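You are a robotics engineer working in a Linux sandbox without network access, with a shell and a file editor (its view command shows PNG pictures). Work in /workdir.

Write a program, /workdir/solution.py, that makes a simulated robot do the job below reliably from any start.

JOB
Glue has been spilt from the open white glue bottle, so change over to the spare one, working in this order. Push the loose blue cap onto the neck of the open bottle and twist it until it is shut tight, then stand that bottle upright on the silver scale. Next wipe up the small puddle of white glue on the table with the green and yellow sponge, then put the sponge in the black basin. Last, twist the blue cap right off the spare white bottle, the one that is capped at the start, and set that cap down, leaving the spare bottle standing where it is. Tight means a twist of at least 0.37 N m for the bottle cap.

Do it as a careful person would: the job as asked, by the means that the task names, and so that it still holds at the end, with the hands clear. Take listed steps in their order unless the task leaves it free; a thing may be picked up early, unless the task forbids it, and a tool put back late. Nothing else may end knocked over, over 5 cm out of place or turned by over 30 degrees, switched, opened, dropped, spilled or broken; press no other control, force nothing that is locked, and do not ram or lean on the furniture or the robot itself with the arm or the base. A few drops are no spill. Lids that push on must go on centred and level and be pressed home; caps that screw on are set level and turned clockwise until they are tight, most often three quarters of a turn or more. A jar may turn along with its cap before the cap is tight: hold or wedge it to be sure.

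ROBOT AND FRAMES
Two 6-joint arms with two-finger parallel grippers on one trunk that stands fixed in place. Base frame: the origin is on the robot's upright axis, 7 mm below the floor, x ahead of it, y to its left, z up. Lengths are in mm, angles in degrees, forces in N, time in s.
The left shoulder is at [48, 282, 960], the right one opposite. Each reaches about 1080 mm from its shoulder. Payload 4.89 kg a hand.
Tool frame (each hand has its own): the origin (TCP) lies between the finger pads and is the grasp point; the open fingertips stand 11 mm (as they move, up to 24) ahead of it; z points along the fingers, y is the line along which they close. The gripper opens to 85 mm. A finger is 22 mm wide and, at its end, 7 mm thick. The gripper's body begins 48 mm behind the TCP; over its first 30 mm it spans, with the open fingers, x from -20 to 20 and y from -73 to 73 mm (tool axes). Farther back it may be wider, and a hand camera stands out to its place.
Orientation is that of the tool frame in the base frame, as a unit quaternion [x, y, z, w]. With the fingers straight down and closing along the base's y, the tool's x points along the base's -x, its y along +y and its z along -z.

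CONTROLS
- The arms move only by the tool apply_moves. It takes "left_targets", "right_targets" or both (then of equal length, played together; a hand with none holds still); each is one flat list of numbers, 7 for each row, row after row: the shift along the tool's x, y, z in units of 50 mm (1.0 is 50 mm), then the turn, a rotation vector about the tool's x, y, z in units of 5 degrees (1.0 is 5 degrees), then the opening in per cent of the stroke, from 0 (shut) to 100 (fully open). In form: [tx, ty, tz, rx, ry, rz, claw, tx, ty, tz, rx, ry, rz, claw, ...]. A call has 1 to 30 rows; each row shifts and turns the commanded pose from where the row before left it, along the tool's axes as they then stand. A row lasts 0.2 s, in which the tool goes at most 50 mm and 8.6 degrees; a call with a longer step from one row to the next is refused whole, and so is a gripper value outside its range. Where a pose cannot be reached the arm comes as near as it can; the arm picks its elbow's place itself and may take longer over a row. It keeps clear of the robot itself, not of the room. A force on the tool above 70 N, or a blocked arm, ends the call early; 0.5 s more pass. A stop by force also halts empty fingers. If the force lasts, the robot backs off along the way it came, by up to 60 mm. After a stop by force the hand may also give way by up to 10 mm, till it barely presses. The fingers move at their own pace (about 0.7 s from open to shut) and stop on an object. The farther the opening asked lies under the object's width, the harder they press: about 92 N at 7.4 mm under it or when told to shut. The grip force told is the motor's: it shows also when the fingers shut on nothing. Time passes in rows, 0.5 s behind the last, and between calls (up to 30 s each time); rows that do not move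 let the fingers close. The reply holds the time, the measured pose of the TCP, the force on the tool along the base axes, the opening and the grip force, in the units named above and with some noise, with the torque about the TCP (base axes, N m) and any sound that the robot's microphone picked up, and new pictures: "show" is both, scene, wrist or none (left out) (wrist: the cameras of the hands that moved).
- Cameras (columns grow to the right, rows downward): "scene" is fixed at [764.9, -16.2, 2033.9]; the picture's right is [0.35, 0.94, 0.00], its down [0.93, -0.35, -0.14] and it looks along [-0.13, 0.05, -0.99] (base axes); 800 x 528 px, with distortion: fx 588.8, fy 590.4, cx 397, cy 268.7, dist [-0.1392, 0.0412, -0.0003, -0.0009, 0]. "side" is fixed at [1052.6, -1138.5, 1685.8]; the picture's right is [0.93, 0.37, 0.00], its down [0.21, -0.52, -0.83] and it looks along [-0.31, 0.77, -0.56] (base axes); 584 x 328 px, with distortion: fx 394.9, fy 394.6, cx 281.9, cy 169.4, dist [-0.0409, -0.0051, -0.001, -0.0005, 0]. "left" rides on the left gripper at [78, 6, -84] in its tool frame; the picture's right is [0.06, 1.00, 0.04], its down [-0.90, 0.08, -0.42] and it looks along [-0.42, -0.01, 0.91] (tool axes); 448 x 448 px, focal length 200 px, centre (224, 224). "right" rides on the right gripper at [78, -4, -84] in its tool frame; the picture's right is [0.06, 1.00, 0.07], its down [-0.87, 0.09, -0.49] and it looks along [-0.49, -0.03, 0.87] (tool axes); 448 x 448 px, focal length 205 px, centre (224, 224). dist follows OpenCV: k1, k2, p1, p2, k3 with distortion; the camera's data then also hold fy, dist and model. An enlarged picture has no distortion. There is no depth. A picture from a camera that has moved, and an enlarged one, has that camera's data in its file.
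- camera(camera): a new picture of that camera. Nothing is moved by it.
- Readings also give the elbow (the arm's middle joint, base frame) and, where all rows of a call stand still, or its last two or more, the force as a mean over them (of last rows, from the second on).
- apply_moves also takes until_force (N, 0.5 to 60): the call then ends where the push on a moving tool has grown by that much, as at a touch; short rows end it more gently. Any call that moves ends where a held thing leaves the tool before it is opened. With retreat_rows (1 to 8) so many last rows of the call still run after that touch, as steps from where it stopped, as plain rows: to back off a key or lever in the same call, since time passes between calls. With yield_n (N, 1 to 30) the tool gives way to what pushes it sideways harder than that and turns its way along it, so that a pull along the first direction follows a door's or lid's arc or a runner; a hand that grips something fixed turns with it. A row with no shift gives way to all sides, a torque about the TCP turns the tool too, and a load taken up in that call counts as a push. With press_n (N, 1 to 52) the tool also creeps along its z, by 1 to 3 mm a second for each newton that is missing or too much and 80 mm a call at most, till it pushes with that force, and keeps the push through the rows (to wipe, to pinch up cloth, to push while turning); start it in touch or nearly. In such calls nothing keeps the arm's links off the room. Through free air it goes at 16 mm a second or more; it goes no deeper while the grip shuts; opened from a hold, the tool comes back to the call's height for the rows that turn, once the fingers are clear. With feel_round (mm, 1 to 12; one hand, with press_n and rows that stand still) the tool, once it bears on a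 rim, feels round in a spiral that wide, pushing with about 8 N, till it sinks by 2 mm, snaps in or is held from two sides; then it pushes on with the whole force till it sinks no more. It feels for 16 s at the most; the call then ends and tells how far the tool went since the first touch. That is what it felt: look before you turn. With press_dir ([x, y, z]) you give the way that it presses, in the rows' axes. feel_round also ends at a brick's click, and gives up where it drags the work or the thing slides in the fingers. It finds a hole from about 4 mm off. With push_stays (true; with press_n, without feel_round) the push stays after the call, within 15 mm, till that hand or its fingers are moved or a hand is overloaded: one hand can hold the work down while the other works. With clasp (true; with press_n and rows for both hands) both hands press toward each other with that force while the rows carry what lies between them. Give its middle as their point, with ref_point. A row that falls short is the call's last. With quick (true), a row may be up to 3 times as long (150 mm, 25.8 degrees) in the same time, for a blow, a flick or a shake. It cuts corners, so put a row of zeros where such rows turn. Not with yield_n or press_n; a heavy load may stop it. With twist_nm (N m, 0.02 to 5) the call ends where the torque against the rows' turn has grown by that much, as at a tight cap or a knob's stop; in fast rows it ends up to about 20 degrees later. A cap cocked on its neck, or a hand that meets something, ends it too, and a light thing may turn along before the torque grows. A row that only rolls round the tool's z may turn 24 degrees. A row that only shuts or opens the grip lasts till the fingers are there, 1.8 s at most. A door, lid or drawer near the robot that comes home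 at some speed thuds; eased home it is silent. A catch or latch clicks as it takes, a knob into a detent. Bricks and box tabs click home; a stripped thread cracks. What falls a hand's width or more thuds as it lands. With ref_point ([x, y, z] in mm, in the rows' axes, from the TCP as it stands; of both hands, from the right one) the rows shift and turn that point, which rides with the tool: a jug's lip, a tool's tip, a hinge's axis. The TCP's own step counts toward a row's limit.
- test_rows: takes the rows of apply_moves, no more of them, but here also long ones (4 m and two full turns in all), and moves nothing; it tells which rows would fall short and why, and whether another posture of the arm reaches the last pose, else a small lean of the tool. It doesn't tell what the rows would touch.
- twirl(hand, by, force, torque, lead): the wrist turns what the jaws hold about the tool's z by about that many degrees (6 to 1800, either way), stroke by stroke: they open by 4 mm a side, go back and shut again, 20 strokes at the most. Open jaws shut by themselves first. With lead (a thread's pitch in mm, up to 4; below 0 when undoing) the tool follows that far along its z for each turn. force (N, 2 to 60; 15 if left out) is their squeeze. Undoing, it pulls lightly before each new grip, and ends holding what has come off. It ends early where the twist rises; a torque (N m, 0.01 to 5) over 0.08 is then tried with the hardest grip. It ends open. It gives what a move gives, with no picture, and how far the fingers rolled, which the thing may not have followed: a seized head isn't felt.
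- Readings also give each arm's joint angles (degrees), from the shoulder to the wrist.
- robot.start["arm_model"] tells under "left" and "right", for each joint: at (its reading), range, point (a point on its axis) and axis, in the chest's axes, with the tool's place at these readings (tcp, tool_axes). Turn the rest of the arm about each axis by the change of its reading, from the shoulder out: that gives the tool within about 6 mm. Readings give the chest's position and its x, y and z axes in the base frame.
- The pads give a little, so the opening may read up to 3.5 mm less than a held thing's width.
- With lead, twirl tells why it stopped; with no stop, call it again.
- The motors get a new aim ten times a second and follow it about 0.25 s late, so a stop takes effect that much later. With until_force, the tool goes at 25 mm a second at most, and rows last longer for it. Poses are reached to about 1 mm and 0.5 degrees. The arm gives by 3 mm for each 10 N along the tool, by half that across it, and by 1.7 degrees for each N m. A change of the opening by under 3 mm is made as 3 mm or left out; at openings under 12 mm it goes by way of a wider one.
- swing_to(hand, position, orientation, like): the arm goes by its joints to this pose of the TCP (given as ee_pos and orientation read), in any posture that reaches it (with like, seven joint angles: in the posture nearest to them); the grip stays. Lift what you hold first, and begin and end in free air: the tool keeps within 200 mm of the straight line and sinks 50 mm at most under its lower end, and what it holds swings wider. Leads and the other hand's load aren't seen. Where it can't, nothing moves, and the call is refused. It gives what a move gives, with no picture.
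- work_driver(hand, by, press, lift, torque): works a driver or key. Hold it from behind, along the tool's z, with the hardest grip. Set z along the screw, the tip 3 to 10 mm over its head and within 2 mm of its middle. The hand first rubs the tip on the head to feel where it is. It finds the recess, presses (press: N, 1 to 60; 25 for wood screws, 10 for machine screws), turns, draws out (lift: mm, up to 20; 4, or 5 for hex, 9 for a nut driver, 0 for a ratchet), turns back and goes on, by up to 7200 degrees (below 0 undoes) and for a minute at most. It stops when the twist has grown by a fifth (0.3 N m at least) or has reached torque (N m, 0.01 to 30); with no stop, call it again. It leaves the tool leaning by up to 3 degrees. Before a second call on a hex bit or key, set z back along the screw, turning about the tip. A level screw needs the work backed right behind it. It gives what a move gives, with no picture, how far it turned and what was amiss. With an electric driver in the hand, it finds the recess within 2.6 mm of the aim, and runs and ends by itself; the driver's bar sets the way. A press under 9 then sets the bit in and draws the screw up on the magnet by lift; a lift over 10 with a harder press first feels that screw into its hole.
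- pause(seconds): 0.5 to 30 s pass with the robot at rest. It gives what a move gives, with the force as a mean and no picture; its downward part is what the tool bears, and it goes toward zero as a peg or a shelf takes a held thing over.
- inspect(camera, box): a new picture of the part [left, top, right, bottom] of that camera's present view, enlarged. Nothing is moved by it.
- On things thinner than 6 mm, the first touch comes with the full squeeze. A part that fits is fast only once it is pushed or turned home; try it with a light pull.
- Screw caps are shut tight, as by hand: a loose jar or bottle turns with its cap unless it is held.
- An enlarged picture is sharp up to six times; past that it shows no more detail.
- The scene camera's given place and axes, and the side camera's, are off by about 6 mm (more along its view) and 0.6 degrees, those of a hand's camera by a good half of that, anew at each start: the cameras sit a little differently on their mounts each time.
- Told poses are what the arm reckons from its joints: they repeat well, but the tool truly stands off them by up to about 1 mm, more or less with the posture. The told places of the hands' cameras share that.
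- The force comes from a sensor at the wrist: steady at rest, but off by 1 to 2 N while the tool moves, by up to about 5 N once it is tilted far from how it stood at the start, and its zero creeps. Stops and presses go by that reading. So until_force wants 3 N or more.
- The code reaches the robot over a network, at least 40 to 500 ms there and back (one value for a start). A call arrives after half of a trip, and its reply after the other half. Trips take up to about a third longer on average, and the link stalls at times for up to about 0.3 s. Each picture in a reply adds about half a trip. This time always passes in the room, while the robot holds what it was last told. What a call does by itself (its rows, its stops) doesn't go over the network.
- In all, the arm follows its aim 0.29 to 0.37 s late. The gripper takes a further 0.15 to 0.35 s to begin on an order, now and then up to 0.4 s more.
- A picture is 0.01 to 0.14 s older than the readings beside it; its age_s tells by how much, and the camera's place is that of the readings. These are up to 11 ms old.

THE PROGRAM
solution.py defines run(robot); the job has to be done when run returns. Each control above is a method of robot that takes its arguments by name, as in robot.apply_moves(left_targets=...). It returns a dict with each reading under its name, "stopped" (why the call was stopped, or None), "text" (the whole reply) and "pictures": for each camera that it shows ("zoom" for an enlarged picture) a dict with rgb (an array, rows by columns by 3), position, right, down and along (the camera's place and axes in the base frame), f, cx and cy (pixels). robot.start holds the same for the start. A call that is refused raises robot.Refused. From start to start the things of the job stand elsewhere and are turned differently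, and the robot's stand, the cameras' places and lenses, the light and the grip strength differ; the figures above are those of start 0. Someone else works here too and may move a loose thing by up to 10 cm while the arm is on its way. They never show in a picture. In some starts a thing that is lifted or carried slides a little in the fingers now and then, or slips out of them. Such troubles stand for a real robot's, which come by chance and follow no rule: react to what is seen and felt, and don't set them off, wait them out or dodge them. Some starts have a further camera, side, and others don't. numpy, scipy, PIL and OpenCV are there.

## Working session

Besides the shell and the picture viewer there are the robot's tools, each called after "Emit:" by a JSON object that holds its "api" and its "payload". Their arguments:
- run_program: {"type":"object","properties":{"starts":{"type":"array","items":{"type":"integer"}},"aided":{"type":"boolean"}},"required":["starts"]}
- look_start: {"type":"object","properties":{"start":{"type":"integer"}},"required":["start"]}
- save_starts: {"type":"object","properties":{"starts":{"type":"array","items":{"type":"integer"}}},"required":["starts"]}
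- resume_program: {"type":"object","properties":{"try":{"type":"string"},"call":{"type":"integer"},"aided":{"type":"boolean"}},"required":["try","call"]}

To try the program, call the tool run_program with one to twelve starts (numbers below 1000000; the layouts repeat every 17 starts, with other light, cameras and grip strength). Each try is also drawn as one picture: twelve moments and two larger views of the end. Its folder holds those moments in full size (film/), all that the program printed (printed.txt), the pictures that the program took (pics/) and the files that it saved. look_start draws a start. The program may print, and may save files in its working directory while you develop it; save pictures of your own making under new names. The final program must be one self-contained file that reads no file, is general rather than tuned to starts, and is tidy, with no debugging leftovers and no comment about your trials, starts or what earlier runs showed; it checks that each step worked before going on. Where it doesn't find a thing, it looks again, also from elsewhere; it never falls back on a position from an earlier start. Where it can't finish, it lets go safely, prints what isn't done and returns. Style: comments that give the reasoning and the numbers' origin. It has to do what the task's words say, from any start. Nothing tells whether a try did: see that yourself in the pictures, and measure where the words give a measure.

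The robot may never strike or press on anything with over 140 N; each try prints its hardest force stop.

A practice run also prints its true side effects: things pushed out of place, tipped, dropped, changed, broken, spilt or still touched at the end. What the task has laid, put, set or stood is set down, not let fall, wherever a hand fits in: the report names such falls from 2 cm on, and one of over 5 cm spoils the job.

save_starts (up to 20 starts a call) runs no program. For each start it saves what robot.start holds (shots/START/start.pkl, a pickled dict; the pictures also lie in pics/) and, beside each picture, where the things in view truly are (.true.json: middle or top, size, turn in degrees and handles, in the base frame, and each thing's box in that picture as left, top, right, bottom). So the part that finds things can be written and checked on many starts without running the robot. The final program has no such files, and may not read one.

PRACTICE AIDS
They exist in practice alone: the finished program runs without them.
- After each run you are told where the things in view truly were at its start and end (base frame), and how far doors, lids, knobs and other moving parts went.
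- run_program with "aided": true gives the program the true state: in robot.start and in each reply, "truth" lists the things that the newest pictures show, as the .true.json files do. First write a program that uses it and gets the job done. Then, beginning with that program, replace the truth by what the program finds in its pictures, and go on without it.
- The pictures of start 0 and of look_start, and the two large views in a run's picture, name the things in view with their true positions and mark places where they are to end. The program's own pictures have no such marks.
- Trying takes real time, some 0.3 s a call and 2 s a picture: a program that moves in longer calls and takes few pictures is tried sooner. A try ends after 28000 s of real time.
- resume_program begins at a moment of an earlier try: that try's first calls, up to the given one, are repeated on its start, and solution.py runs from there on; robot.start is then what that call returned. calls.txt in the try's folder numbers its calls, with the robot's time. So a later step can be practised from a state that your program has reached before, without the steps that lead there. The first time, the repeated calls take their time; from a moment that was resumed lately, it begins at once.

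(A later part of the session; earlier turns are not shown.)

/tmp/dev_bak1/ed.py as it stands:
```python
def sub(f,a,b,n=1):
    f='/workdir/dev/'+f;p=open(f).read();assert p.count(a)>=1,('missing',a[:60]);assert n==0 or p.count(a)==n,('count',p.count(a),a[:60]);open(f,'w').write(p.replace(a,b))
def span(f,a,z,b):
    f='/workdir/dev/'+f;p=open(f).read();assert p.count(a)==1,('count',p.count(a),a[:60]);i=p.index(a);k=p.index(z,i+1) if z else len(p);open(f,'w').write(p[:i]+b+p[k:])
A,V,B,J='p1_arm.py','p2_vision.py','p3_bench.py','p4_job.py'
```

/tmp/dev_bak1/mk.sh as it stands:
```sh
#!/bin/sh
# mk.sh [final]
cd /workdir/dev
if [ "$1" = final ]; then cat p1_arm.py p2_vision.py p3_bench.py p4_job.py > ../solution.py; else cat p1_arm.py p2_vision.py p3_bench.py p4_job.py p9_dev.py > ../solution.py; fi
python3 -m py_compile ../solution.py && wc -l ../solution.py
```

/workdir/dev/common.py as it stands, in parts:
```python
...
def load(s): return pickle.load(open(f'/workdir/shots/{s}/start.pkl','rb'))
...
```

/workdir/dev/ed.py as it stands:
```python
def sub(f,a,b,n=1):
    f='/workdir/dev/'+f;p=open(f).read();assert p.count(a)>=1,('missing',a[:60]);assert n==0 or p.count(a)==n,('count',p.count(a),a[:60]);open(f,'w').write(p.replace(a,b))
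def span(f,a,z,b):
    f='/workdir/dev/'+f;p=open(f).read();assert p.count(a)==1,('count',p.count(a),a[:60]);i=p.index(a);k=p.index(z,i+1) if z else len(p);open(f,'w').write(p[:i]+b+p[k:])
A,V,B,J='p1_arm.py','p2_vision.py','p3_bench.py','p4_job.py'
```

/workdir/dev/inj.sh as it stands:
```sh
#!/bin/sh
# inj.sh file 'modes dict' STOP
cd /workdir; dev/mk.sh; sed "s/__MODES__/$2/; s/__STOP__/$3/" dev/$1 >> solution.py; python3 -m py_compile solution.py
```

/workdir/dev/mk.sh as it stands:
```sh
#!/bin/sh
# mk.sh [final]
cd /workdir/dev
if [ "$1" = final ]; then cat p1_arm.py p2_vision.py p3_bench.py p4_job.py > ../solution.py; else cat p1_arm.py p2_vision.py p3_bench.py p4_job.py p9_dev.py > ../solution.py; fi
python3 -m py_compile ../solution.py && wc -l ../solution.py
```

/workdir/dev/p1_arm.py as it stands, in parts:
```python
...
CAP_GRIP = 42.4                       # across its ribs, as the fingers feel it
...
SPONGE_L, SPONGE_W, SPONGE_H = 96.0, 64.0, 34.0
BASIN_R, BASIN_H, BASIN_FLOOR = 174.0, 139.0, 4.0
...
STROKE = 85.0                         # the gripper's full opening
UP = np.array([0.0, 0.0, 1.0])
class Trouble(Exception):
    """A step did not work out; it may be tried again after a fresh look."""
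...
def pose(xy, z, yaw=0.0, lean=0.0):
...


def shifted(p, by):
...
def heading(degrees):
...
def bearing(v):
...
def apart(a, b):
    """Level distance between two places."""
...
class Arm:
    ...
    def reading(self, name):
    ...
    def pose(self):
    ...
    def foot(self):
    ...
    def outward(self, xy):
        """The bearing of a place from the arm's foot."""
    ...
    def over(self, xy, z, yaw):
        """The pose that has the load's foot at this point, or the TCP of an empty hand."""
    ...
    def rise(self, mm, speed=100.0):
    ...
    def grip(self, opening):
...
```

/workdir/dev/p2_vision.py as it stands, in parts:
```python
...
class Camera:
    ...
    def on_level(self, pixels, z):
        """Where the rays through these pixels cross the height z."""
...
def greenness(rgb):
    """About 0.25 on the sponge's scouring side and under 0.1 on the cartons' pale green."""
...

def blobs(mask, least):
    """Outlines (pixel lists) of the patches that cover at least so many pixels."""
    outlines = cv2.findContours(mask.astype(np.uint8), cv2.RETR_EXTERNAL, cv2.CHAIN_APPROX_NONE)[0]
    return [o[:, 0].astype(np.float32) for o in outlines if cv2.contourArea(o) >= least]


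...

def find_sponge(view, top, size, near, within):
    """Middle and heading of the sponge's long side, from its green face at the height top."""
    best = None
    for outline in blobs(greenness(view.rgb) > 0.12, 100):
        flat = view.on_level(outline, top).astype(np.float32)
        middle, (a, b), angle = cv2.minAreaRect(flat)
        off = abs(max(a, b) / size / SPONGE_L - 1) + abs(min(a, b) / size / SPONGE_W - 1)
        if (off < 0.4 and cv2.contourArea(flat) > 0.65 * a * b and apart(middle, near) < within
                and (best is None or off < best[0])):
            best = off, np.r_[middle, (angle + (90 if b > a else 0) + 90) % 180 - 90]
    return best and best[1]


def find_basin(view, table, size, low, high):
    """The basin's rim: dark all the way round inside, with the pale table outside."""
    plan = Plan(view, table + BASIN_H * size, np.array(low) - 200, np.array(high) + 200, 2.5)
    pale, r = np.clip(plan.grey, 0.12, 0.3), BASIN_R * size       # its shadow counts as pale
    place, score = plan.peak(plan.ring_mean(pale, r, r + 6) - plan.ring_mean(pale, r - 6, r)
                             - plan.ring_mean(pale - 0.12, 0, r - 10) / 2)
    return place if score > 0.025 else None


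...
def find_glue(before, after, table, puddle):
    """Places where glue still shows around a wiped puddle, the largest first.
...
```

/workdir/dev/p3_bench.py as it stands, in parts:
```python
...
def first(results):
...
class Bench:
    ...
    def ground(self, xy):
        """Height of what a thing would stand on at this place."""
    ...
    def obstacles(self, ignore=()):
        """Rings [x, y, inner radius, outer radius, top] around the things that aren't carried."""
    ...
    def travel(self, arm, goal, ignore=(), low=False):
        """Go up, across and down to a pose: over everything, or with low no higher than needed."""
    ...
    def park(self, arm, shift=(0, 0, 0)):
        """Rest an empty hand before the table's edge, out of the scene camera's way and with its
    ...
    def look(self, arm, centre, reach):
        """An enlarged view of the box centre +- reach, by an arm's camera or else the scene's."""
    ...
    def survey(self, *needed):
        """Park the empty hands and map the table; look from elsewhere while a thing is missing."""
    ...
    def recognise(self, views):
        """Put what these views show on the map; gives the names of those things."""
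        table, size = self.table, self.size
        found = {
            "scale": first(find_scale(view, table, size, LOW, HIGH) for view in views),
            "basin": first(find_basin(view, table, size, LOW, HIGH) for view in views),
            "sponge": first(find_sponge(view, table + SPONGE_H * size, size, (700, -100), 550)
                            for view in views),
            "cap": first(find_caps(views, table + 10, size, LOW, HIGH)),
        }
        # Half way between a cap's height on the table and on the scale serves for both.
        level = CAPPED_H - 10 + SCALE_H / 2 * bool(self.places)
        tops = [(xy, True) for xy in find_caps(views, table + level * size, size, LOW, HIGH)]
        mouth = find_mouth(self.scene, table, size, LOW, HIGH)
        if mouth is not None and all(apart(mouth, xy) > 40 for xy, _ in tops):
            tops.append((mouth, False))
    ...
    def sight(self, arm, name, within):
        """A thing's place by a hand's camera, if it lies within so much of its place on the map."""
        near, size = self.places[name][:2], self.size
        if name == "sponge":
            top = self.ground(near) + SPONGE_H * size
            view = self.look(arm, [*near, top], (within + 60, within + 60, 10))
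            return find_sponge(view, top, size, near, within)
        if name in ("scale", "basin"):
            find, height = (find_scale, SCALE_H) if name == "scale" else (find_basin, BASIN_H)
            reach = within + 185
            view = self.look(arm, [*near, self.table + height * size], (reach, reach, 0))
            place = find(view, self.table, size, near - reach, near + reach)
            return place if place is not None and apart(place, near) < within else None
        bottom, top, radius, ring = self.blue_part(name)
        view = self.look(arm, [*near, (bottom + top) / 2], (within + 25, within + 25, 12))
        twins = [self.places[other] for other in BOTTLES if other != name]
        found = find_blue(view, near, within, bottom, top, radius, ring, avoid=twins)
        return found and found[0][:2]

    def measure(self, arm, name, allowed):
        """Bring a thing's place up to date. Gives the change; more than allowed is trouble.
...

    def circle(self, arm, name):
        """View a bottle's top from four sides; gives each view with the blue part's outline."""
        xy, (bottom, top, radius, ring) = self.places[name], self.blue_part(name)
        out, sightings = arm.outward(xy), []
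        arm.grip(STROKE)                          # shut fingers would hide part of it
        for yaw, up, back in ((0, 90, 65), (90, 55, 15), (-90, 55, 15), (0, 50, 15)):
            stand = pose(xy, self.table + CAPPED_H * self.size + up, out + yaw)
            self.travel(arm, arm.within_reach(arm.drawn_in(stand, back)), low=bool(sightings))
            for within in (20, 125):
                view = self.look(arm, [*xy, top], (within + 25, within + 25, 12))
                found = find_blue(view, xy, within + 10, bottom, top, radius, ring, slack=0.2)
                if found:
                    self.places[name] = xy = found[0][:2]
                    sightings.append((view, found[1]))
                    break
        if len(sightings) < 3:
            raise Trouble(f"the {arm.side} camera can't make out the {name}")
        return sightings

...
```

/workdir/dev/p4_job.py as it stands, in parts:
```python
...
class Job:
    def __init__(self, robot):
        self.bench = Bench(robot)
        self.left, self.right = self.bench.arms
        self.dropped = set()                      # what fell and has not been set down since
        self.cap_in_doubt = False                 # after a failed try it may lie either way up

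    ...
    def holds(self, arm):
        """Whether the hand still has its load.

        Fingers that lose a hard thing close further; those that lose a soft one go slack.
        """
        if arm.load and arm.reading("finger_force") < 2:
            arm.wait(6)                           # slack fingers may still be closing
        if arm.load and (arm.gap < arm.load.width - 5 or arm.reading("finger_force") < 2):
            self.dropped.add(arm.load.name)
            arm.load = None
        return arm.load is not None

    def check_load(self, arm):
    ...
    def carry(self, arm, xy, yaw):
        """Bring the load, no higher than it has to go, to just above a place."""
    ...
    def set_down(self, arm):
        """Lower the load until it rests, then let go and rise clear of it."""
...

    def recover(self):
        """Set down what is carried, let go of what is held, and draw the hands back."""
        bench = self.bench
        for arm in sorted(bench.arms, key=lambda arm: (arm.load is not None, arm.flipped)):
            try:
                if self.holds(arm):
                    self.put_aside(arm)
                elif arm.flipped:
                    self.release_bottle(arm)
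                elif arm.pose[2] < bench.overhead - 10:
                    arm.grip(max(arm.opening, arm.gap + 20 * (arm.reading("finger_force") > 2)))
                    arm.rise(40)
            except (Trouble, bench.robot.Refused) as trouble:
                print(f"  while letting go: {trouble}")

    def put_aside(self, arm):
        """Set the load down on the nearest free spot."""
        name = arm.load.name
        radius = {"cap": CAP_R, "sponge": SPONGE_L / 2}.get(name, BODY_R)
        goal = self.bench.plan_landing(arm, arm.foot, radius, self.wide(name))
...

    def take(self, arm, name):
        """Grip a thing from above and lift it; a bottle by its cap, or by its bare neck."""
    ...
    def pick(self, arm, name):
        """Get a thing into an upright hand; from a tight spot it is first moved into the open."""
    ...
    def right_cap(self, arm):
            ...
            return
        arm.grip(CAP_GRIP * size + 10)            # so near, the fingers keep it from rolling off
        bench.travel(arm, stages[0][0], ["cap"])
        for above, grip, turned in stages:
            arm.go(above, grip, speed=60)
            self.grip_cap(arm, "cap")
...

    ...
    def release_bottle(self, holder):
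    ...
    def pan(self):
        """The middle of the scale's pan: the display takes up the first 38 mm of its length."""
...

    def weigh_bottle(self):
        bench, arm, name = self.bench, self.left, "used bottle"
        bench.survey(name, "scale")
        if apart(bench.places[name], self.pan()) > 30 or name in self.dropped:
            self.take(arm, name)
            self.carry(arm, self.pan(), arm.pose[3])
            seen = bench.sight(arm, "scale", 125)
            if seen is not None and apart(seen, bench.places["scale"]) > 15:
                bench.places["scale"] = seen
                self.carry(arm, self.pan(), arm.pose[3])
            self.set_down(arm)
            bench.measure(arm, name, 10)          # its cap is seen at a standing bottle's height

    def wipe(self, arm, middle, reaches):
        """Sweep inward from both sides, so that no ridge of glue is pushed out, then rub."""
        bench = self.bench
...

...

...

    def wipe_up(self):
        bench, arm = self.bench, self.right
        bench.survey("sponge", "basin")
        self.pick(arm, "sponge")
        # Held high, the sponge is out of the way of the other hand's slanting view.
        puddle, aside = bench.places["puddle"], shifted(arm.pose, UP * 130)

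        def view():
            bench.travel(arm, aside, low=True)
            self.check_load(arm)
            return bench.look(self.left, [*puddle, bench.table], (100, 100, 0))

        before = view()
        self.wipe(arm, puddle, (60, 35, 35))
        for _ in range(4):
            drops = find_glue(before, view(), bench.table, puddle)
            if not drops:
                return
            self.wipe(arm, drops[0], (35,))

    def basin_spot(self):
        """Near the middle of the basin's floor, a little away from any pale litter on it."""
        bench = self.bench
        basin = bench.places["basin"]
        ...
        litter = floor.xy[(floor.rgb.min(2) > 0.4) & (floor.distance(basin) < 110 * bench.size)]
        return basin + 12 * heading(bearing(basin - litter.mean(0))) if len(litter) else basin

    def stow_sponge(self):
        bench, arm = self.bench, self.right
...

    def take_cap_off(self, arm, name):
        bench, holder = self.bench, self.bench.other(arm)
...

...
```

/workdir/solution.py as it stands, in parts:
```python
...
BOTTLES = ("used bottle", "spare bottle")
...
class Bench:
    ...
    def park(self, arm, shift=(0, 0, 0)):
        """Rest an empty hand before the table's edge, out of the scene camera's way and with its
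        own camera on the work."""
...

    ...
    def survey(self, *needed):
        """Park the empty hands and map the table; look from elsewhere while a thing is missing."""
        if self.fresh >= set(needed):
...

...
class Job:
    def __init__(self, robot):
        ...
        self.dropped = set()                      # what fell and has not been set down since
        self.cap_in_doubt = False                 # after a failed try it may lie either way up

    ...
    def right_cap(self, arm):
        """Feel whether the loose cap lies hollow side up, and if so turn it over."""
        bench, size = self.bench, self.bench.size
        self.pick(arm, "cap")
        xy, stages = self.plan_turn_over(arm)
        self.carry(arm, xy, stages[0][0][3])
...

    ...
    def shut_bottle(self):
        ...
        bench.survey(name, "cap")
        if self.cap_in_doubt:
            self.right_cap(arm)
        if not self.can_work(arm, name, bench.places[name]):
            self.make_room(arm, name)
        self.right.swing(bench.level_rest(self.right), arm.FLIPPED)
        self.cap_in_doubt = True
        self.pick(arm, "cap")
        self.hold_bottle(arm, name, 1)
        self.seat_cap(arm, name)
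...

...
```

View /tmp/a.png

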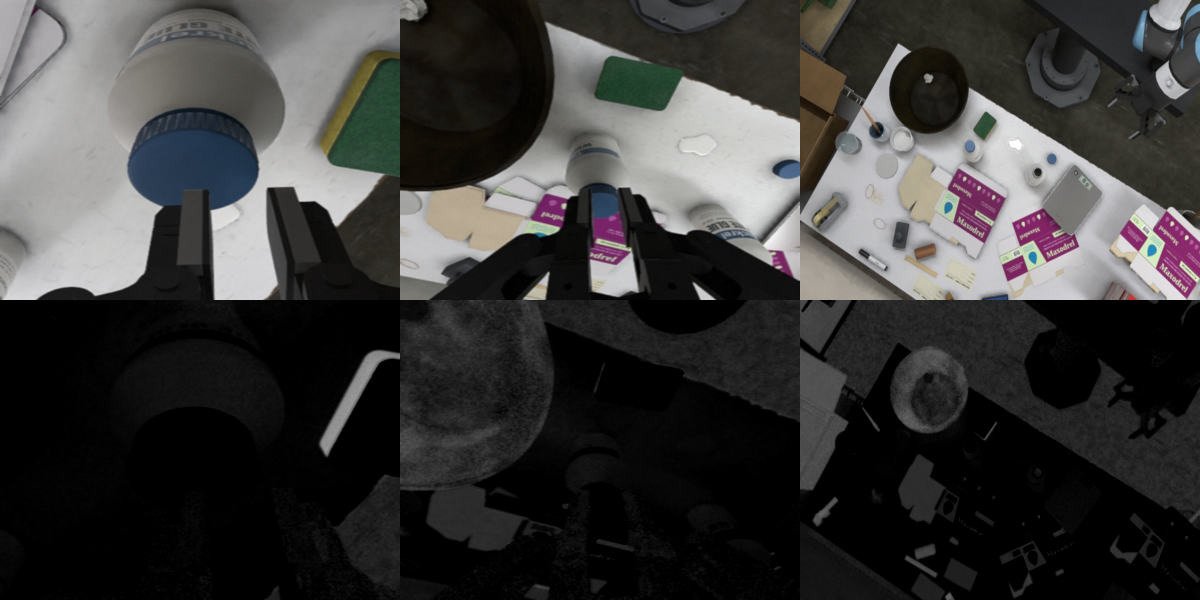

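```bash
cd /workdir && python3 - <<'E'
import sys; sys.path.insert(0,'dev')
from ed import *
sub(V,'''def blobs(mask, least):''','''def yellowness(rgb):
    """0.35 or more on the sponge's foam and under 0.25 on bare card."""
    r, g, b = np.moveaxis(rgb, -1, 0)
    return (np.minimum(r, g) - b) / (np.maximum(r, g) + 0.15)


def blobs(mask, least):''')
span(V,"def find_sponge(","def find_basin",'''def find_sponge(view, ground, size, near, within):
    """Middle of the sponge and the heading of its long side, from whichever face is up."""
    best = None
    # The foam's sides are as yellow as its face, so its outline is centred half way up.
    for face, height in ((greenness(view.rgb) > 0.12, 1.0), (yellowness(view.rgb) > 0.27, 0.6)):
        for outline in blobs(face, 100):
            flat = view.on_level(outline, ground + height * SPONGE_H * size).astype(np.float32)
            middle, (a, b), angle = cv2.minAreaRect(flat)
            off = abs(max(a, b) / size / SPONGE_L - 1) + abs(min(a, b) / size / SPONGE_W - 1)
            if (off < 0.4 and cv2.contourArea(flat) > 0.65 * a * b and apart(middle, near) < within
                    and (best is None or off < best[0])):
                best = off, np.r_[middle, (angle + (90 if b > a else 0) + 90) % 180 - 90]
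    return best and best[1]


''')
sub(B,'''first(find_sponge(view, table + SPONGE_H * size, size, (700, -100), 550)
                            for view in views),''','''first(find_sponge(view, table, size, (700, -100), 550) for view in views),''')
sub(B,"return find_sponge(view, top, size, near, within)","return find_sponge(view, self.ground(near), size, near, within)")
sub(J,'''            self.dropped.add(arm.load.name)
''','''            self.dropped.add(arm.load.name)
            self.bench.places[arm.load.name] = arm.foot[:2]
''')
sub(J,'''            arm.grip(CAP_GRIP * size + 10)
        arm.rise(30)
''','''            arm.grip(CAP_GRIP * size + 10)
        arm.rise(30)
        bench.park(arm)
''')
span(J,"    def recover(self):","    def put_aside",'''    def recover(self):
        """Set down what is carried, let go of what is held, and draw the hands back."""
        bench = self.bench
        # A hand on a cap lets go before the one on the bottle, which then makes way for a load.
        for arm in sorted(bench.arms, key=lambda arm: (arm.load is not None, arm.flipped)):
            try:
                if self.holds(arm):
                    self.put_aside(arm)
                elif arm.flipped:
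                    self.release_bottle(arm)
                elif bench.table and arm.pose[2] < bench.overhead - 10:
                    arm.grip(max(arm.opening, arm.gap + 20 * (arm.reading("finger_force") > 2)))
                    arm.rise(40)
                bench.park(arm)
                arm.grip(STROKE)
            except (Trouble, bench.robot.Refused) as trouble:
                print(f"  while letting go: {trouble}")

''')
span(J,"    def weigh_bottle(self):","    def wipe(",'''    def weigh_bottle(self):
        bench, arm, name = self.bench, self.left, "used bottle"
        bench.survey(name)
        if apart(bench.places[name], self.pan()) > 35 or name in self.dropped:
            self.take(arm, name)
            self.carry(arm, self.pan(), arm.pose[3])
            if bench.has_moved("scale"):
                self.carry(arm, self.pan(), arm.pose[3])
            self.set_down(arm)
            bench.measure(arm, name, 10)          # its cap is seen at a standing bottle's height
            bench.survey(name)
        if apart(bench.places[name], self.pan()) > 35:            # its foot has to be on the pan
            raise Trouble(f"the {name} is not on the pan")

''')
sub(B,'''    def circle(self, arm, name):''','''    def has_moved(self, name):
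        """A last look at the scale or the basin, by whichever camera sees enough of it."""
        place = first(self.sight(arm, name, 125) for arm in [None] + self.arms)
        moved = place is not None and apart(place, self.places[name]) > 20
        if moved:
            self.places[name] = place
        return moved

    def circle(self, arm, name):''')
span(J,"    def wipe_up(self):","    def basin_spot",'''    def wipe_up(self):
        bench, arm = self.bench, self.right
        bench.survey("sponge")
        self.pick(arm, "sponge")
        # Held high, the sponge is out of the way of the other hand's slanting view.
        puddle, aside = bench.places["puddle"], shifted(arm.pose, UP * 130)
        bench.park(self.left)

        def view():
            bench.travel(arm, aside, low=True)
            self.check_load(arm)
            return bench.look(self.left, [*puddle, bench.table], (100, 100, 0))

        self.unwiped = self.unwiped or view()
        self.wipe(arm, puddle, (60, 35, 35))
        for _ in range(5):
            drops = find_glue(self.unwiped, view(), bench.table, puddle)
            if not drops:
                return
            self.wipe(arm, drops[0], (35,))
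        print("Some marks on the table do not wipe off.")

''')
sub(J,'''        self.cap_in_doubt = False ''','''        self.unwiped = None                       # a view of the puddle before any wiping
        self.cap_in_doubt = False ''')
span(J,"    def stow_sponge(self):","    def take_cap_off",'''    def sponge_is_stowed(self):
        bench = self.bench
        bench.survey("sponge", "basin")
        return apart(bench.places["sponge"], bench.places["basin"]) < (BASIN_R - 50) * bench.size

    def stow_sponge(self):
        bench, arm = self.bench, self.right
        if not arm.load:
            if self.sponge_is_stowed() and "sponge" not in self.dropped:
                return
            self.dropped.discard("sponge")        # against the basin's wall it can't be had again
            self.take(arm, "sponge")
        offset, basin = self.basin_offset(), bench.places["basin"]
        over_rim = bench.table + BASIN_H * bench.size + 30
        bench.travel(arm, arm.over(basin + offset, over_rim, arm.outward(basin)), low=True)
        bench.has_moved("basin")
        self.carry(arm, bench.places["basin"] + offset, arm.pose[3])
        self.set_down(arm)
        if not self.sponge_is_stowed():
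            raise Trouble("the sponge is not in the basin")

''')
sub(J,'''    def basin_spot(self):
        """Near the middle of the basin's floor, a little away from any pale litter on it."""''','''    def basin_offset(self):
        """A small step from the middle of the basin's floor, away from any pale litter on it."""''')
sub(J,"return basin + 12 * heading(bearing(basin - litter.mean(0))) if len(litter) else basin","return 12 * heading(bearing(basin - litter.mean(0))) if len(litter) else np.zeros(2)")
E
cat > dev/inj_move.py <<'E'
# test only: pretend things were seen elsewhere (same as being moved afterwards)
_rg=np.random.default_rng(__MODES__);_did=set()
def _bend(b,name,tag):
    if tag in _did: return
    _did.add(tag)
    for _ in range(300):
        d=heading(_rg.uniform(0,360)+b.table*50)*_rg.uniform(50,100);p=b.places[name][:2]+d;O=b.obstacles([name])
        if name in('scale','basin') or ((np.linalg.norm(O[:,:2]-p,axis=1)-O[:,3]).min()>45 and p[0]<800): break
    b.places[name]=b.places[name]+np.r_[d,0][:len(b.places[name])];print('INJECT',name,d.round())
def _pre(cls,fn,what):
    f=getattr(cls,fn)
    def w(s,*a,**k):
        n=what(*a)
        if n: _bend(s.bench,n,fn+n)
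        return f(s,*a,**k)
    setattr(cls,fn,w)
_pre(Job,'approach',lambda arm,name,*a:name)
_pre(Job,'hold_bottle',lambda arm,name,*a:name)
_pre(Job,'lift',lambda arm,name,*a:'scale' if name=='used bottle' else None)
_pre(Job,'basin_offset',lambda:'basin')
E
dev/inj.sh inj_move.py 1 False
```

```text
1670 ../solution.py
```

Emit:
{"api": "run_program", "payload": {"starts": [62,63], "aided": true}}

```text
start 62: the program ran to its end; ended at 253 s after 173 calls; force stops 1, the hardest at 79 N; side effects: sponge was laid on the spill, not wiped over it; picture: runs/024_start62/film.png
truly, at the start (base frame, mm): glue bottle middle [725.0, 167.0, 892.0], turned -2.0 degrees; kitchen scale pan top [748.0, 419.0, 818.0], turned -78.0 degrees; sponge middle [638.0, -100.0, 816.0]; black basin top [681.0, -368.0, 803.0], turned -92.0 degrees; glue bottle middle [769.0, -75.0, 892.0], turned 72.0 degrees; bottle cap middle [769.0, -75.0, 981.0], turned 72.0 degrees; kitchen scale tare button middle [652.0, 340.0, 819.0], slid to -0.0 (shut 0.0, open 2.0); bottle cap middle [626.0, 228.0, 807.0], turned -128.0 degrees; kitchen scale middle [729.0, 415.0, 808.0], turned -78.0 degrees; basin middle [681.0, -368.0, 867.0], turned -92.0 degrees; outer dust flap middle [617.0, 679.0, 907.0], turned to 0.0 degrees (shut 0.0, open 90.0); crumpled tissue middle [617.0, -430.0, 815.0], turned -92.0 degrees; outer side panel middle [691.0, 665.0, 907.0], turned to 180.1 degrees (shut 180.0, open 90.0); outer bottom flap middle [758.0, 646.0, 907.0], turned to 0.0 degrees (shut 0.0, open 90.0); tuck flap middle [847.0, 397.0, 800.0], turned to 0.0 degrees (shut 0.0, open 90.0)
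truly, at the end (base frame, mm): glue bottle middle [693.0, 100.0, 892.0], turned -30.0 degrees; kitchen scale pan top [748.0, 419.0, 818.0], turned -78.0 degrees; sponge middle [638.0, -100.0, 816.0]; black basin top [681.0, -368.0, 803.0], turned -92.0 degrees; glue bottle middle [769.0, -75.0, 892.0], turned 72.0 degrees; basin middle [681.0, -368.0, 867.0], turned -92.0 degrees; bottle cap middle [769.0, -75.0, 981.0], turned 72.0 degrees; kitchen scale tare button middle [652.0, 340.0, 819.0], slid to -0.0 (shut 0.0, open 2.0)
truly, parts that move: kitchen scale tare button slides from 0 (shut) to 2 (open) mm: -0 at the start, -0 to -0 on the way, -0 at the end; outer dust flap turns from 0 (shut) to 90 (open) degrees: 0 at the start, 0 to 0 on the way, 0 at the end; outer side panel turns from 180 (shut) to 90 (open) degrees: 180.1 at the start, 180 to 180.1 on the way, 180 at the end; outer bottom flap turns from 0 (shut) to 90 (open) degrees: 0 at the start, 0 to 0 on the way, 0 at the end; tuck flap turns from 0 (shut) to 90 (open) degrees: 0 at the start, 0 to 0 on the way, 0 at the end; tuck flap turns from 0 (shut) to 90 (open) degrees: 0 at the start, 0 to 0 on the way, 0 at the end; tuck flap turns from 0 (shut) to 90 (open) degrees: 0 at the start, 0 to 0 on the way, 0 at the end; tuck flap turns from 0 (shut) to 90 (open) degrees: 0 at the start, 0 to 0 on the way, 0 at the end
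Done: find the things
INJECT cap [-97.  13.]
Trying to cap the open bottle: the cap is 100 mm from where it was
INJECT used bottle [74. 63.]
Trying to cap the open bottle: the used bottle is not where it was
  while letting go: the left hand did not arrive (stopped in row 29 (left hand): the force on the tool passed its limit at 79 N (the readings are from after the stop); the commanded pose is now the measured one)
Trying to cap the open bottle: can't find the used bottle
Trying to cap the open bottle: can't find the used bottle
Trying to cap the open bottle: can't find the used bottle
Not done: cap the open bottle; stand it on the scale; wipe up the glue; put the sponge in the basin; take the spare bottle's cap off and set it down
t 252.9 calls 173 cpu 13

start 63: the program ran to its end; ended at 761 s after 352 calls; force stops 0; side effects: none; picture: runs/024_start63/film.png
truly, at the start (base frame, mm): glue bottle middle [753.0, 113.0, 863.0], turned 125.0 degrees; kitchen scale pan top [770.0, 340.0, 790.0], turned -91.0 degrees; sponge middle [699.0, -178.0, 789.0]; black basin top [701.0, -429.0, 775.0], turned -107.0 degrees; glue bottle middle [809.0, -153.0, 863.0], turned -82.0 degrees; bottle cap middle [654.0, 161.0, 780.0], turned -94.0 degrees; kitchen scale tare button middle [662.0, 286.0, 791.0], slid to -0.0 (shut 0.0, open 2.0); bottle cap middle [809.0, -153.0, 950.0], turned -82.0 degrees; kitchen scale middle [752.0, 340.0, 781.0], turned -91.0 degrees
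truly, at the end (base frame, mm): glue bottle middle [773.0, 341.0, 882.0], turned 124.0 degrees; kitchen scale pan top [770.0, 340.0, 790.0], turned -91.0 degrees; sponge middle [706.0, -415.0, 793.0]; black basin top [701.0, -429.0, 775.0], turned -107.0 degrees; glue bottle middle [810.0, -153.0, 863.0], turned -81.0 degrees; bottle cap middle [773.0, 341.0, 969.0], turned 35.0 degrees
truly, parts that move: kitchen scale tare button slides from 0 (shut) to 2 (open) mm: -0 at the start, -0 to -0 on the way, -0 at the end; tuck flap turns from 0 (shut) to 90 (open) degrees: 0 at the start, 0 to 0 on the way, 0 at the end; tuck flap turns from 0 (shut) to 90 (open) degrees: 0 at the start, 0 to 0 on the way, 0 at the end; tuck flap turns from 0 (shut) to 90 (open) degrees: 0 at the start, 0 to 0 on the way, 0 at the end; tuck flap turns from 0 (shut) to 90 (open) degrees: 0 at the start, 0 to 0 on the way, 0 at the end; lid panel turns from 0 (shut) to -90 (open) degrees: 0 at the start, 0 to 0 on the way, 0 at the end; lid panel turns from 0 (shut) to -90 (open) degrees: 0.2 at the start, 0.2 to 0.2 on the way, 0.2 at the end; lid panel turns from 0 (shut) to -90 (open) degrees: 0.1 at the start, 0.1 to 0.1 on the way, 0.1 at the end
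Done: find the things
INJECT cap [-29. -93.]
Trying to cap the open bottle: the cap is 98 mm from where it was
INJECT used bottle [-49.  84.]
Trying to cap the open bottle: the used bottle is 97 mm from where it was
Done: cap the open bottle
INJECT used bottle [-71.  -1.]
Trying to stand it on the scale: the used bottle is 71 mm from where it was
INJECT scale [70.  8.]
Done: stand it on the scale
INJECT sponge [-89. -11.]
Trying to wipe up the glue: the sponge is 89 mm from where it was
Done: wipe up the glue
INJECT basin [-73.   3.]
Done: put the sponge in the basin
INJECT spare bottle [-31.  63.]
Trying to take the spare bottle's cap off and set it down: the spare bottle is 73 mm from where it was
Done: take the spare bottle's cap off and set it down
t 757.1 calls 352 cpu 17
```

```bash
cd /workdir && python3 - <<'E'
import sys; sys.path.insert(0,'dev')
from ed import *
span(B,'''        """Rest an empty hand before''',"        if arm.flipped:\n            self.travel(arm, self.level_rest",'''        """Rest a hand out of the scene camera's way.

        An empty one waits before the table's edge with its own camera on the work; a load stays
        upright and over the table.
        """
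        x, y, z = np.add((490, 300, 1230), shift)
        rest = pose([x, arm.sign * y], z, -arm.sign * 20, 33)
        if arm.load:
            rest = pose([620, arm.sign * (y + 60)], self.overhead + 15, 0, arm.load.lean)
''')
sub(B,"Park the empty hands and map the table;","Park the hands and map the table;")
span(J,"    def recover(self):","    def put_aside",'''    def let_go(self, arm):
        bench = self.bench
        if self.holds(arm):
            try:                                  # the trouble may be that something was moved
                bench.survey(*set(BOTTLES) - {arm.load.name})
            finally:
                self.put_aside(arm)
        elif arm.flipped:
            self.release_bottle(arm)
        elif bench.table and arm.pose[2] < bench.overhead - 10:
            arm.grip(max(arm.opening, arm.gap + 20 * (arm.reading("finger_force") > 2)))
            arm.rise(40)
        bench.park(arm)
        arm.grip(STROKE)

    def recover(self):
        """Set down what is carried, let go of what is held, and draw the hands back."""
        # A hand on a cap lets go before the one on the bottle, which then makes way for a load.
        for arm in sorted(self.bench.arms, key=lambda arm: (self.holds(arm), arm.flipped)):
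            try:
                self.let_go(arm)
            except (Trouble, self.bench.robot.Refused) as trouble:
                print(f"Letting go: {trouble}")

''')
sub(J,'''        if self.holds(arm):
            try: ''','''        if arm.load:
            try: ''')
sub(J,'''        self.cap_in_doubt = True
        self.pick(arm, "cap")
        self.hold_bottle''','''        self.pick(arm, "cap")
        self.hold_bottle''')
sub(J,'''        if self.cap_in_doubt:
            self.right_cap(arm)
''','''        self.cap_in_doubt |= "cap" in self.dropped
        if self.cap_in_doubt:
            self.right_cap(arm)
            self.cap_in_doubt = False
''')
sub(J,'''            arm.rise(40)
            raise Trouble("the cap would not go''','''            self.cap_in_doubt = True
            arm.rise(40)
            raise Trouble("the cap would not go''')
sub(J,"# after a failed try it may lie either way up","# whether it may lie hollow side up")
E
dev/inj.sh inj_move.py 1 False; sed "s/__MODES__/{11:{4:(1,.72)},14:{2:(1,.6),4:(1,.66)},16:{2:(1,.5),4:(1,.78),1:(2,1)}}/" dev/inj_drop.py | sed 's/^_MODE=\(.*\)/_MODE=collections.defaultdict(dict,\1)/' >> solution.py; sed -i 's/^    if tag in _did: return/    if tag in _did or _key(b)!=11: return/' solution.py; python3 -m py_compile solution.py
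```

```text
1683 ../solution.py
```

Emit:
{"api": "run_program", "payload": {"starts": [62,65,67], "aided": true}}

```text
start 62: the program ran to its end; ended at 555 s after 345 calls; force stops 0; side effects: sponge was dropped, not set down; picture: runs/025_start62/film.png
truly, at the start (base frame, mm): glue bottle middle [725.0, 167.0, 892.0], turned -2.0 degrees; kitchen scale pan top [748.0, 419.0, 818.0], turned -78.0 degrees; sponge middle [638.0, -100.0, 816.0]; black basin top [681.0, -368.0, 803.0], turned -92.0 degrees; glue bottle middle [769.0, -75.0, 892.0], turned 72.0 degrees; bottle cap middle [769.0, -75.0, 981.0], turned 72.0 degrees; kitchen scale tare button middle [652.0, 340.0, 819.0], slid to -0.0 (shut 0.0, open 2.0); bottle cap middle [626.0, 228.0, 807.0], turned -128.0 degrees; kitchen scale middle [729.0, 415.0, 808.0], turned -78.0 degrees; basin middle [681.0, -368.0, 867.0], turned -92.0 degrees; outer dust flap middle [617.0, 679.0, 907.0], turned to 0.0 degrees (shut 0.0, open 90.0); crumpled tissue middle [617.0, -430.0, 815.0], turned -92.0 degrees; outer side panel middle [691.0, 665.0, 907.0], turned to 180.1 degrees (shut 180.0, open 90.0); outer bottom flap middle [758.0, 646.0, 907.0], turned to 0.0 degrees (shut 0.0, open 90.0); tuck flap middle [847.0, 397.0, 800.0], turned to 0.0 degrees (shut 0.0, open 90.0)
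truly, at the end (base frame, mm): glue bottle middle [753.0, 418.0, 911.0], turned -5.0 degrees; kitchen scale pan top [748.0, 419.0, 818.0], turned -78.0 degrees; sponge middle [692.0, -316.0, 820.0]; black basin top [681.0, -368.0, 803.0], turned -92.0 degrees; glue bottle middle [769.0, -76.0, 892.0], turned 71.0 degrees; bottle cap middle [753.0, 418.0, 1000.0], turned 131.0 degrees
truly, parts that move: kitchen scale tare button slides from 0 (shut) to 2 (open) mm: -0 at the start, -0 to -0 on the way, -0 at the end; outer dust flap turns from 0 (shut) to 90 (open) degrees: 0 at the start, 0 to 0 on the way, -0 at the end; outer side panel turns from 180 (shut) to 90 (open) degrees: 180.1 at the start, 180 to 180.1 on the way, 180.1 at the end; outer bottom flap turns from 0 (shut) to 90 (open) degrees: 0 at the start, 0 to 0 on the way, 0 at the end; tuck flap turns from 0 (shut) to 90 (open) degrees: 0 at the start, 0 to 0 on the way, 0 at the end; tuck flap turns from 0 (shut) to 90 (open) degrees: 0 at the start, 0 to 0 on the way, 0 at the end; tuck flap turns from 0 (shut) to 90 (open) degrees: 0 at the start, 0 to 0 on the way, 0 at the end; tuck flap turns from 0 (shut) to 90 (open) degrees: 0 at the start, 0 to 0 on the way, 0 at the end
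Done: find the things
INJECT cap [-95.  21.]
Trying to cap the open bottle: the cap is 99 mm from where it was
INJECT used bottle [-7. 71.]
Trying to cap the open bottle: the used bottle is 72 mm from where it was
Done: cap the open bottle
INJECT used bottle [ 14. -69.]
Trying to stand it on the scale: the used bottle is 70 mm from where it was
INJECT scale [-51.  -1.]
Done: stand it on the scale
INJECT sponge [-3. 73.]
Trying to wipe up the glue: the sponge is 73 mm from where it was
Done: wipe up the glue
INJECT basin [60. 37.]
INJECT drop sponge at [ 710.6 -290.2  169.6]
Trying to put the sponge in the basin: the right hand did not arrive (left the tool)
Trying to put the sponge in the basin: the sponge is 13 mm from where it was
Done: put the sponge in the basin
INJECT spare bottle [-18. -61.]
Trying to take the spare bottle's cap off and set it down: the spare bottle is 65 mm from where it was
Done: take the spare bottle's cap off and set it down
t 553.6 calls 345 cpu 19

start 65: the program ran to its end; ended at 294 s after 194 calls; force stops 0; side effects: glue bottle tipped; glue bottle was dropped, not set down; sponge was laid on the spill, not wiped over it; picture: runs/025_start65/film.png
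truly, at the start (base frame, mm): glue bottle middle [775.0, 118.0, 894.0], turned 158.0 degrees; kitchen scale pan top [751.0, 374.0, 819.0], turned -87.0 degrees; sponge middle [597.0, -93.0, 817.0]; black basin top [654.0, -391.0, 804.0], turned -101.0 degrees; glue bottle middle [720.0, -139.0, 894.0], turned -68.0 degrees; kitchen scale tare button middle [644.0, 311.0, 820.0], slid to -0.0 (shut 0.0, open 2.0); bottle cap middle [720.0, -139.0, 983.0], turned -68.0 degrees; bottle cap middle [632.0, 199.0, 808.0], turned -143.0 degrees; kitchen scale middle [732.0, 373.0, 809.0], turned -87.0 degrees; outer dust flap middle [671.0, 649.0, 909.0], turned to 0.0 degrees (shut 0.0, open 90.0); outer side panel middle [744.0, 629.0, 909.0], turned to 180.1 degrees (shut 180.0, open 90.0)
truly, at the end (base frame, mm): glue bottle middle [659.0, 229.0, 838.0], turned 66.0 degrees; kitchen scale pan top [751.0, 374.0, 819.0], turned -87.0 degrees; sponge middle [597.0, -93.0, 817.0]; black basin top [654.0, -391.0, 804.0], turned -101.0 degrees; glue bottle middle [720.0, -139.0, 894.0], turned -68.0 degrees; bottle cap middle [720.0, -139.0, 983.0], turned -68.0 degrees; bottle cap middle [578.0, 268.0, 838.0], turned 64.0 degrees; basin middle [654.0, -391.0, 869.0], turned -101.0 degrees; kitchen scale tare button middle [644.0, 311.0, 820.0], slid to -0.0 (shut 0.0, open 2.0); crumpled tissue middle [582.0, -443.0, 816.0], turned -101.0 degrees
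truly, parts that move: kitchen scale tare button slides from 0 (shut) to 2 (open) mm: -0 at the start, -0 to -0 on the way, -0 at the end; outer dust flap turns from 0 (shut) to 90 (open) degrees: 0 at the start, 0 to 0 on the way, 0 at the end; outer side panel turns from 180 (shut) to 90 (open) degrees: 180.1 at the start, 180 to 180.1 on the way, 180 at the end; tuck flap turns from 0 (shut) to 90 (open) degrees: 0 at the start, 0 to 0 on the way, 0 at the end; tuck flap turns from 0 (shut) to 90 (open) degrees: 0 at the start, 0 to 0 on the way, 0 at the end; lid panel turns from 0 (shut) to -90 (open) degrees: 0.2 at the start, 0.2 to 0.2 on the way, 0.2 at the end; lid panel turns from 0 (shut) to -90 (open) degrees: 0.1 at the start, 0.1 to 0.1 on the way, 0.1 at the end; front panel turns from 180 (shut) to 0 (open) degrees: 180 at the start, 180 to 180 on the way, 180 at the end
Done: find the things
Done: cap the open bottle
INJECT drop used bottle at [757.6 277.9  44.6]
Trying to stand it on the scale: the left hand did not arrive (left the tool)
Trying to stand it on the scale: can't find the used bottle
Trying to stand it on the scale: can't find the used bottle
Trying to stand it on the scale: can't find the used bottle
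Trying to stand it on the scale: can't find the used bottle
Not done: stand it on the scale; wipe up the glue; put the sponge in the basin; take the spare bottle's cap off and set it down
t 294.3 calls 194 cpu 15

start 67: the program ran to its end; ended at 246 s after 169 calls; force stops 0; side effects: sponge was laid on the spill, not wiped over it; picture: runs/025_start67/film.png
truly, at the start (base frame, mm): glue bottle middle [819.0, 177.0, 801.0], turned -81.0 degrees; kitchen scale pan top [790.0, 338.0, 734.0], turned -86.0 degrees; sponge middle [658.0, -102.0, 733.0]; black basin top [723.0, -326.0, 721.0], turned -74.0 degrees; glue bottle middle [764.0, -62.0, 801.0], turned -10.0 degrees; kitchen scale tare button middle [695.0, 281.0, 735.0], slid to -0.0 (shut 0.0, open 2.0); bottle cap middle [679.0, 206.0, 725.0], turned -75.0 degrees; kitchen scale middle [773.0, 337.0, 726.0], turned -86.0 degrees; bottle cap middle [764.0, -62.0, 880.0], turned -10.0 degrees; outer side panel middle [726.0, 598.0, 814.0], turned to 180.0 degrees (shut 180.0, open 90.0); outer dust flap middle [660.0, 610.0, 814.0], turned to 0.0 degrees (shut 0.0, open 90.0); outer bottom flap middle [787.0, 582.0, 814.0], turned to 0.0 degrees (shut 0.0, open 90.0); basin middle [723.0, -326.0, 779.0], turned -74.0 degrees; tuck flap middle [900.0, 355.0, 718.0], turned to 0.0 degrees (shut 0.0, open 90.0)
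truly, at the end (base frame, mm): glue bottle middle [819.0, 177.0, 801.0], turned -81.0 degrees; kitchen scale pan top [790.0, 338.0, 734.0], turned -86.0 degrees; sponge middle [658.0, -102.0, 733.0]; black basin top [723.0, -326.0, 721.0], turned -74.0 degrees; glue bottle middle [764.0, -62.0, 801.0], turned -10.0 degrees
truly, parts that move: kitchen scale tare button slides from 0 (shut) to 2 (open) mm: -0 at the start, -0 to -0 on the way, -0 at the end; outer side panel turns from 180 (shut) to 90 (open) degrees: 180 at the start, 180 to 180 on the way, 180 at the end; outer dust flap turns from 0 (shut) to 90 (open) degrees: 0 at the start, 0 to 0 on the way, 0 at the end; outer bottom flap turns from 0 (shut) to 90 (open) degrees: 0 at the start, 0 to 0 on the way, 0 at the end; tuck flap turns from 0 (shut) to 90 (open) degrees: 0 at the start, 0 to 0 on the way, 0 at the end; tuck flap turns from 0 (shut) to 90 (open) degrees: 0 at the start, 0 to 0 on the way, 0 at the end; tuck flap turns from 0 (shut) to 90 (open) degrees: 0 at the start, 0 to 0 on the way, 0 at the end; tuck flap turns from 0 (shut) to 90 (open) degrees: 0 at the start, 0 to 0 on the way, 0 at the end
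Done: find the things
INJECT drop cap at [816.9 179.1 222.9]
Trying to cap the open bottle: the left hand did not arrive (left the tool)
Trying to cap the open bottle: can't find the cap
Trying to cap the open bottle: can't find the cap
Trying to cap the open bottle: can't find the cap
Trying to cap the open bottle: can't find the cap
Not done: cap the open bottle; stand it on the scale; wipe up the glue; put the sponge in the basin; take the spare bottle's cap off and set it down
t 245.7 calls 169 cpu 17
```

```bash
cd /workdir && cat dev/mk.sh && wc dev/p*.py && ls runs | tail -5
```

```text
#!/bin/sh
# mk.sh [final]
cd /workdir/dev
if [ "$1" = final ]; then cat p1_arm.py p2_vision.py p3_bench.py p4_job.py > ../solution.py; else cat p1_arm.py p2_vision.py p3_bench.py p4_job.py p9_dev.py > ../solution.py; fi
python3 -m py_compile ../solution.py && wc -l ../solution.py
  321  1824 13730 dev/p1_arm.py
  333  2387 17798 dev/p2_vision.py
  402  2604 20452 dev/p3_bench.py
  564  3026 26514 dev/p4_job.py
   63   296  3598 dev/p9_dev.py
 1683 10137 82092 total
024_start62
024_start63
025_start62
025_start65
025_start67
```

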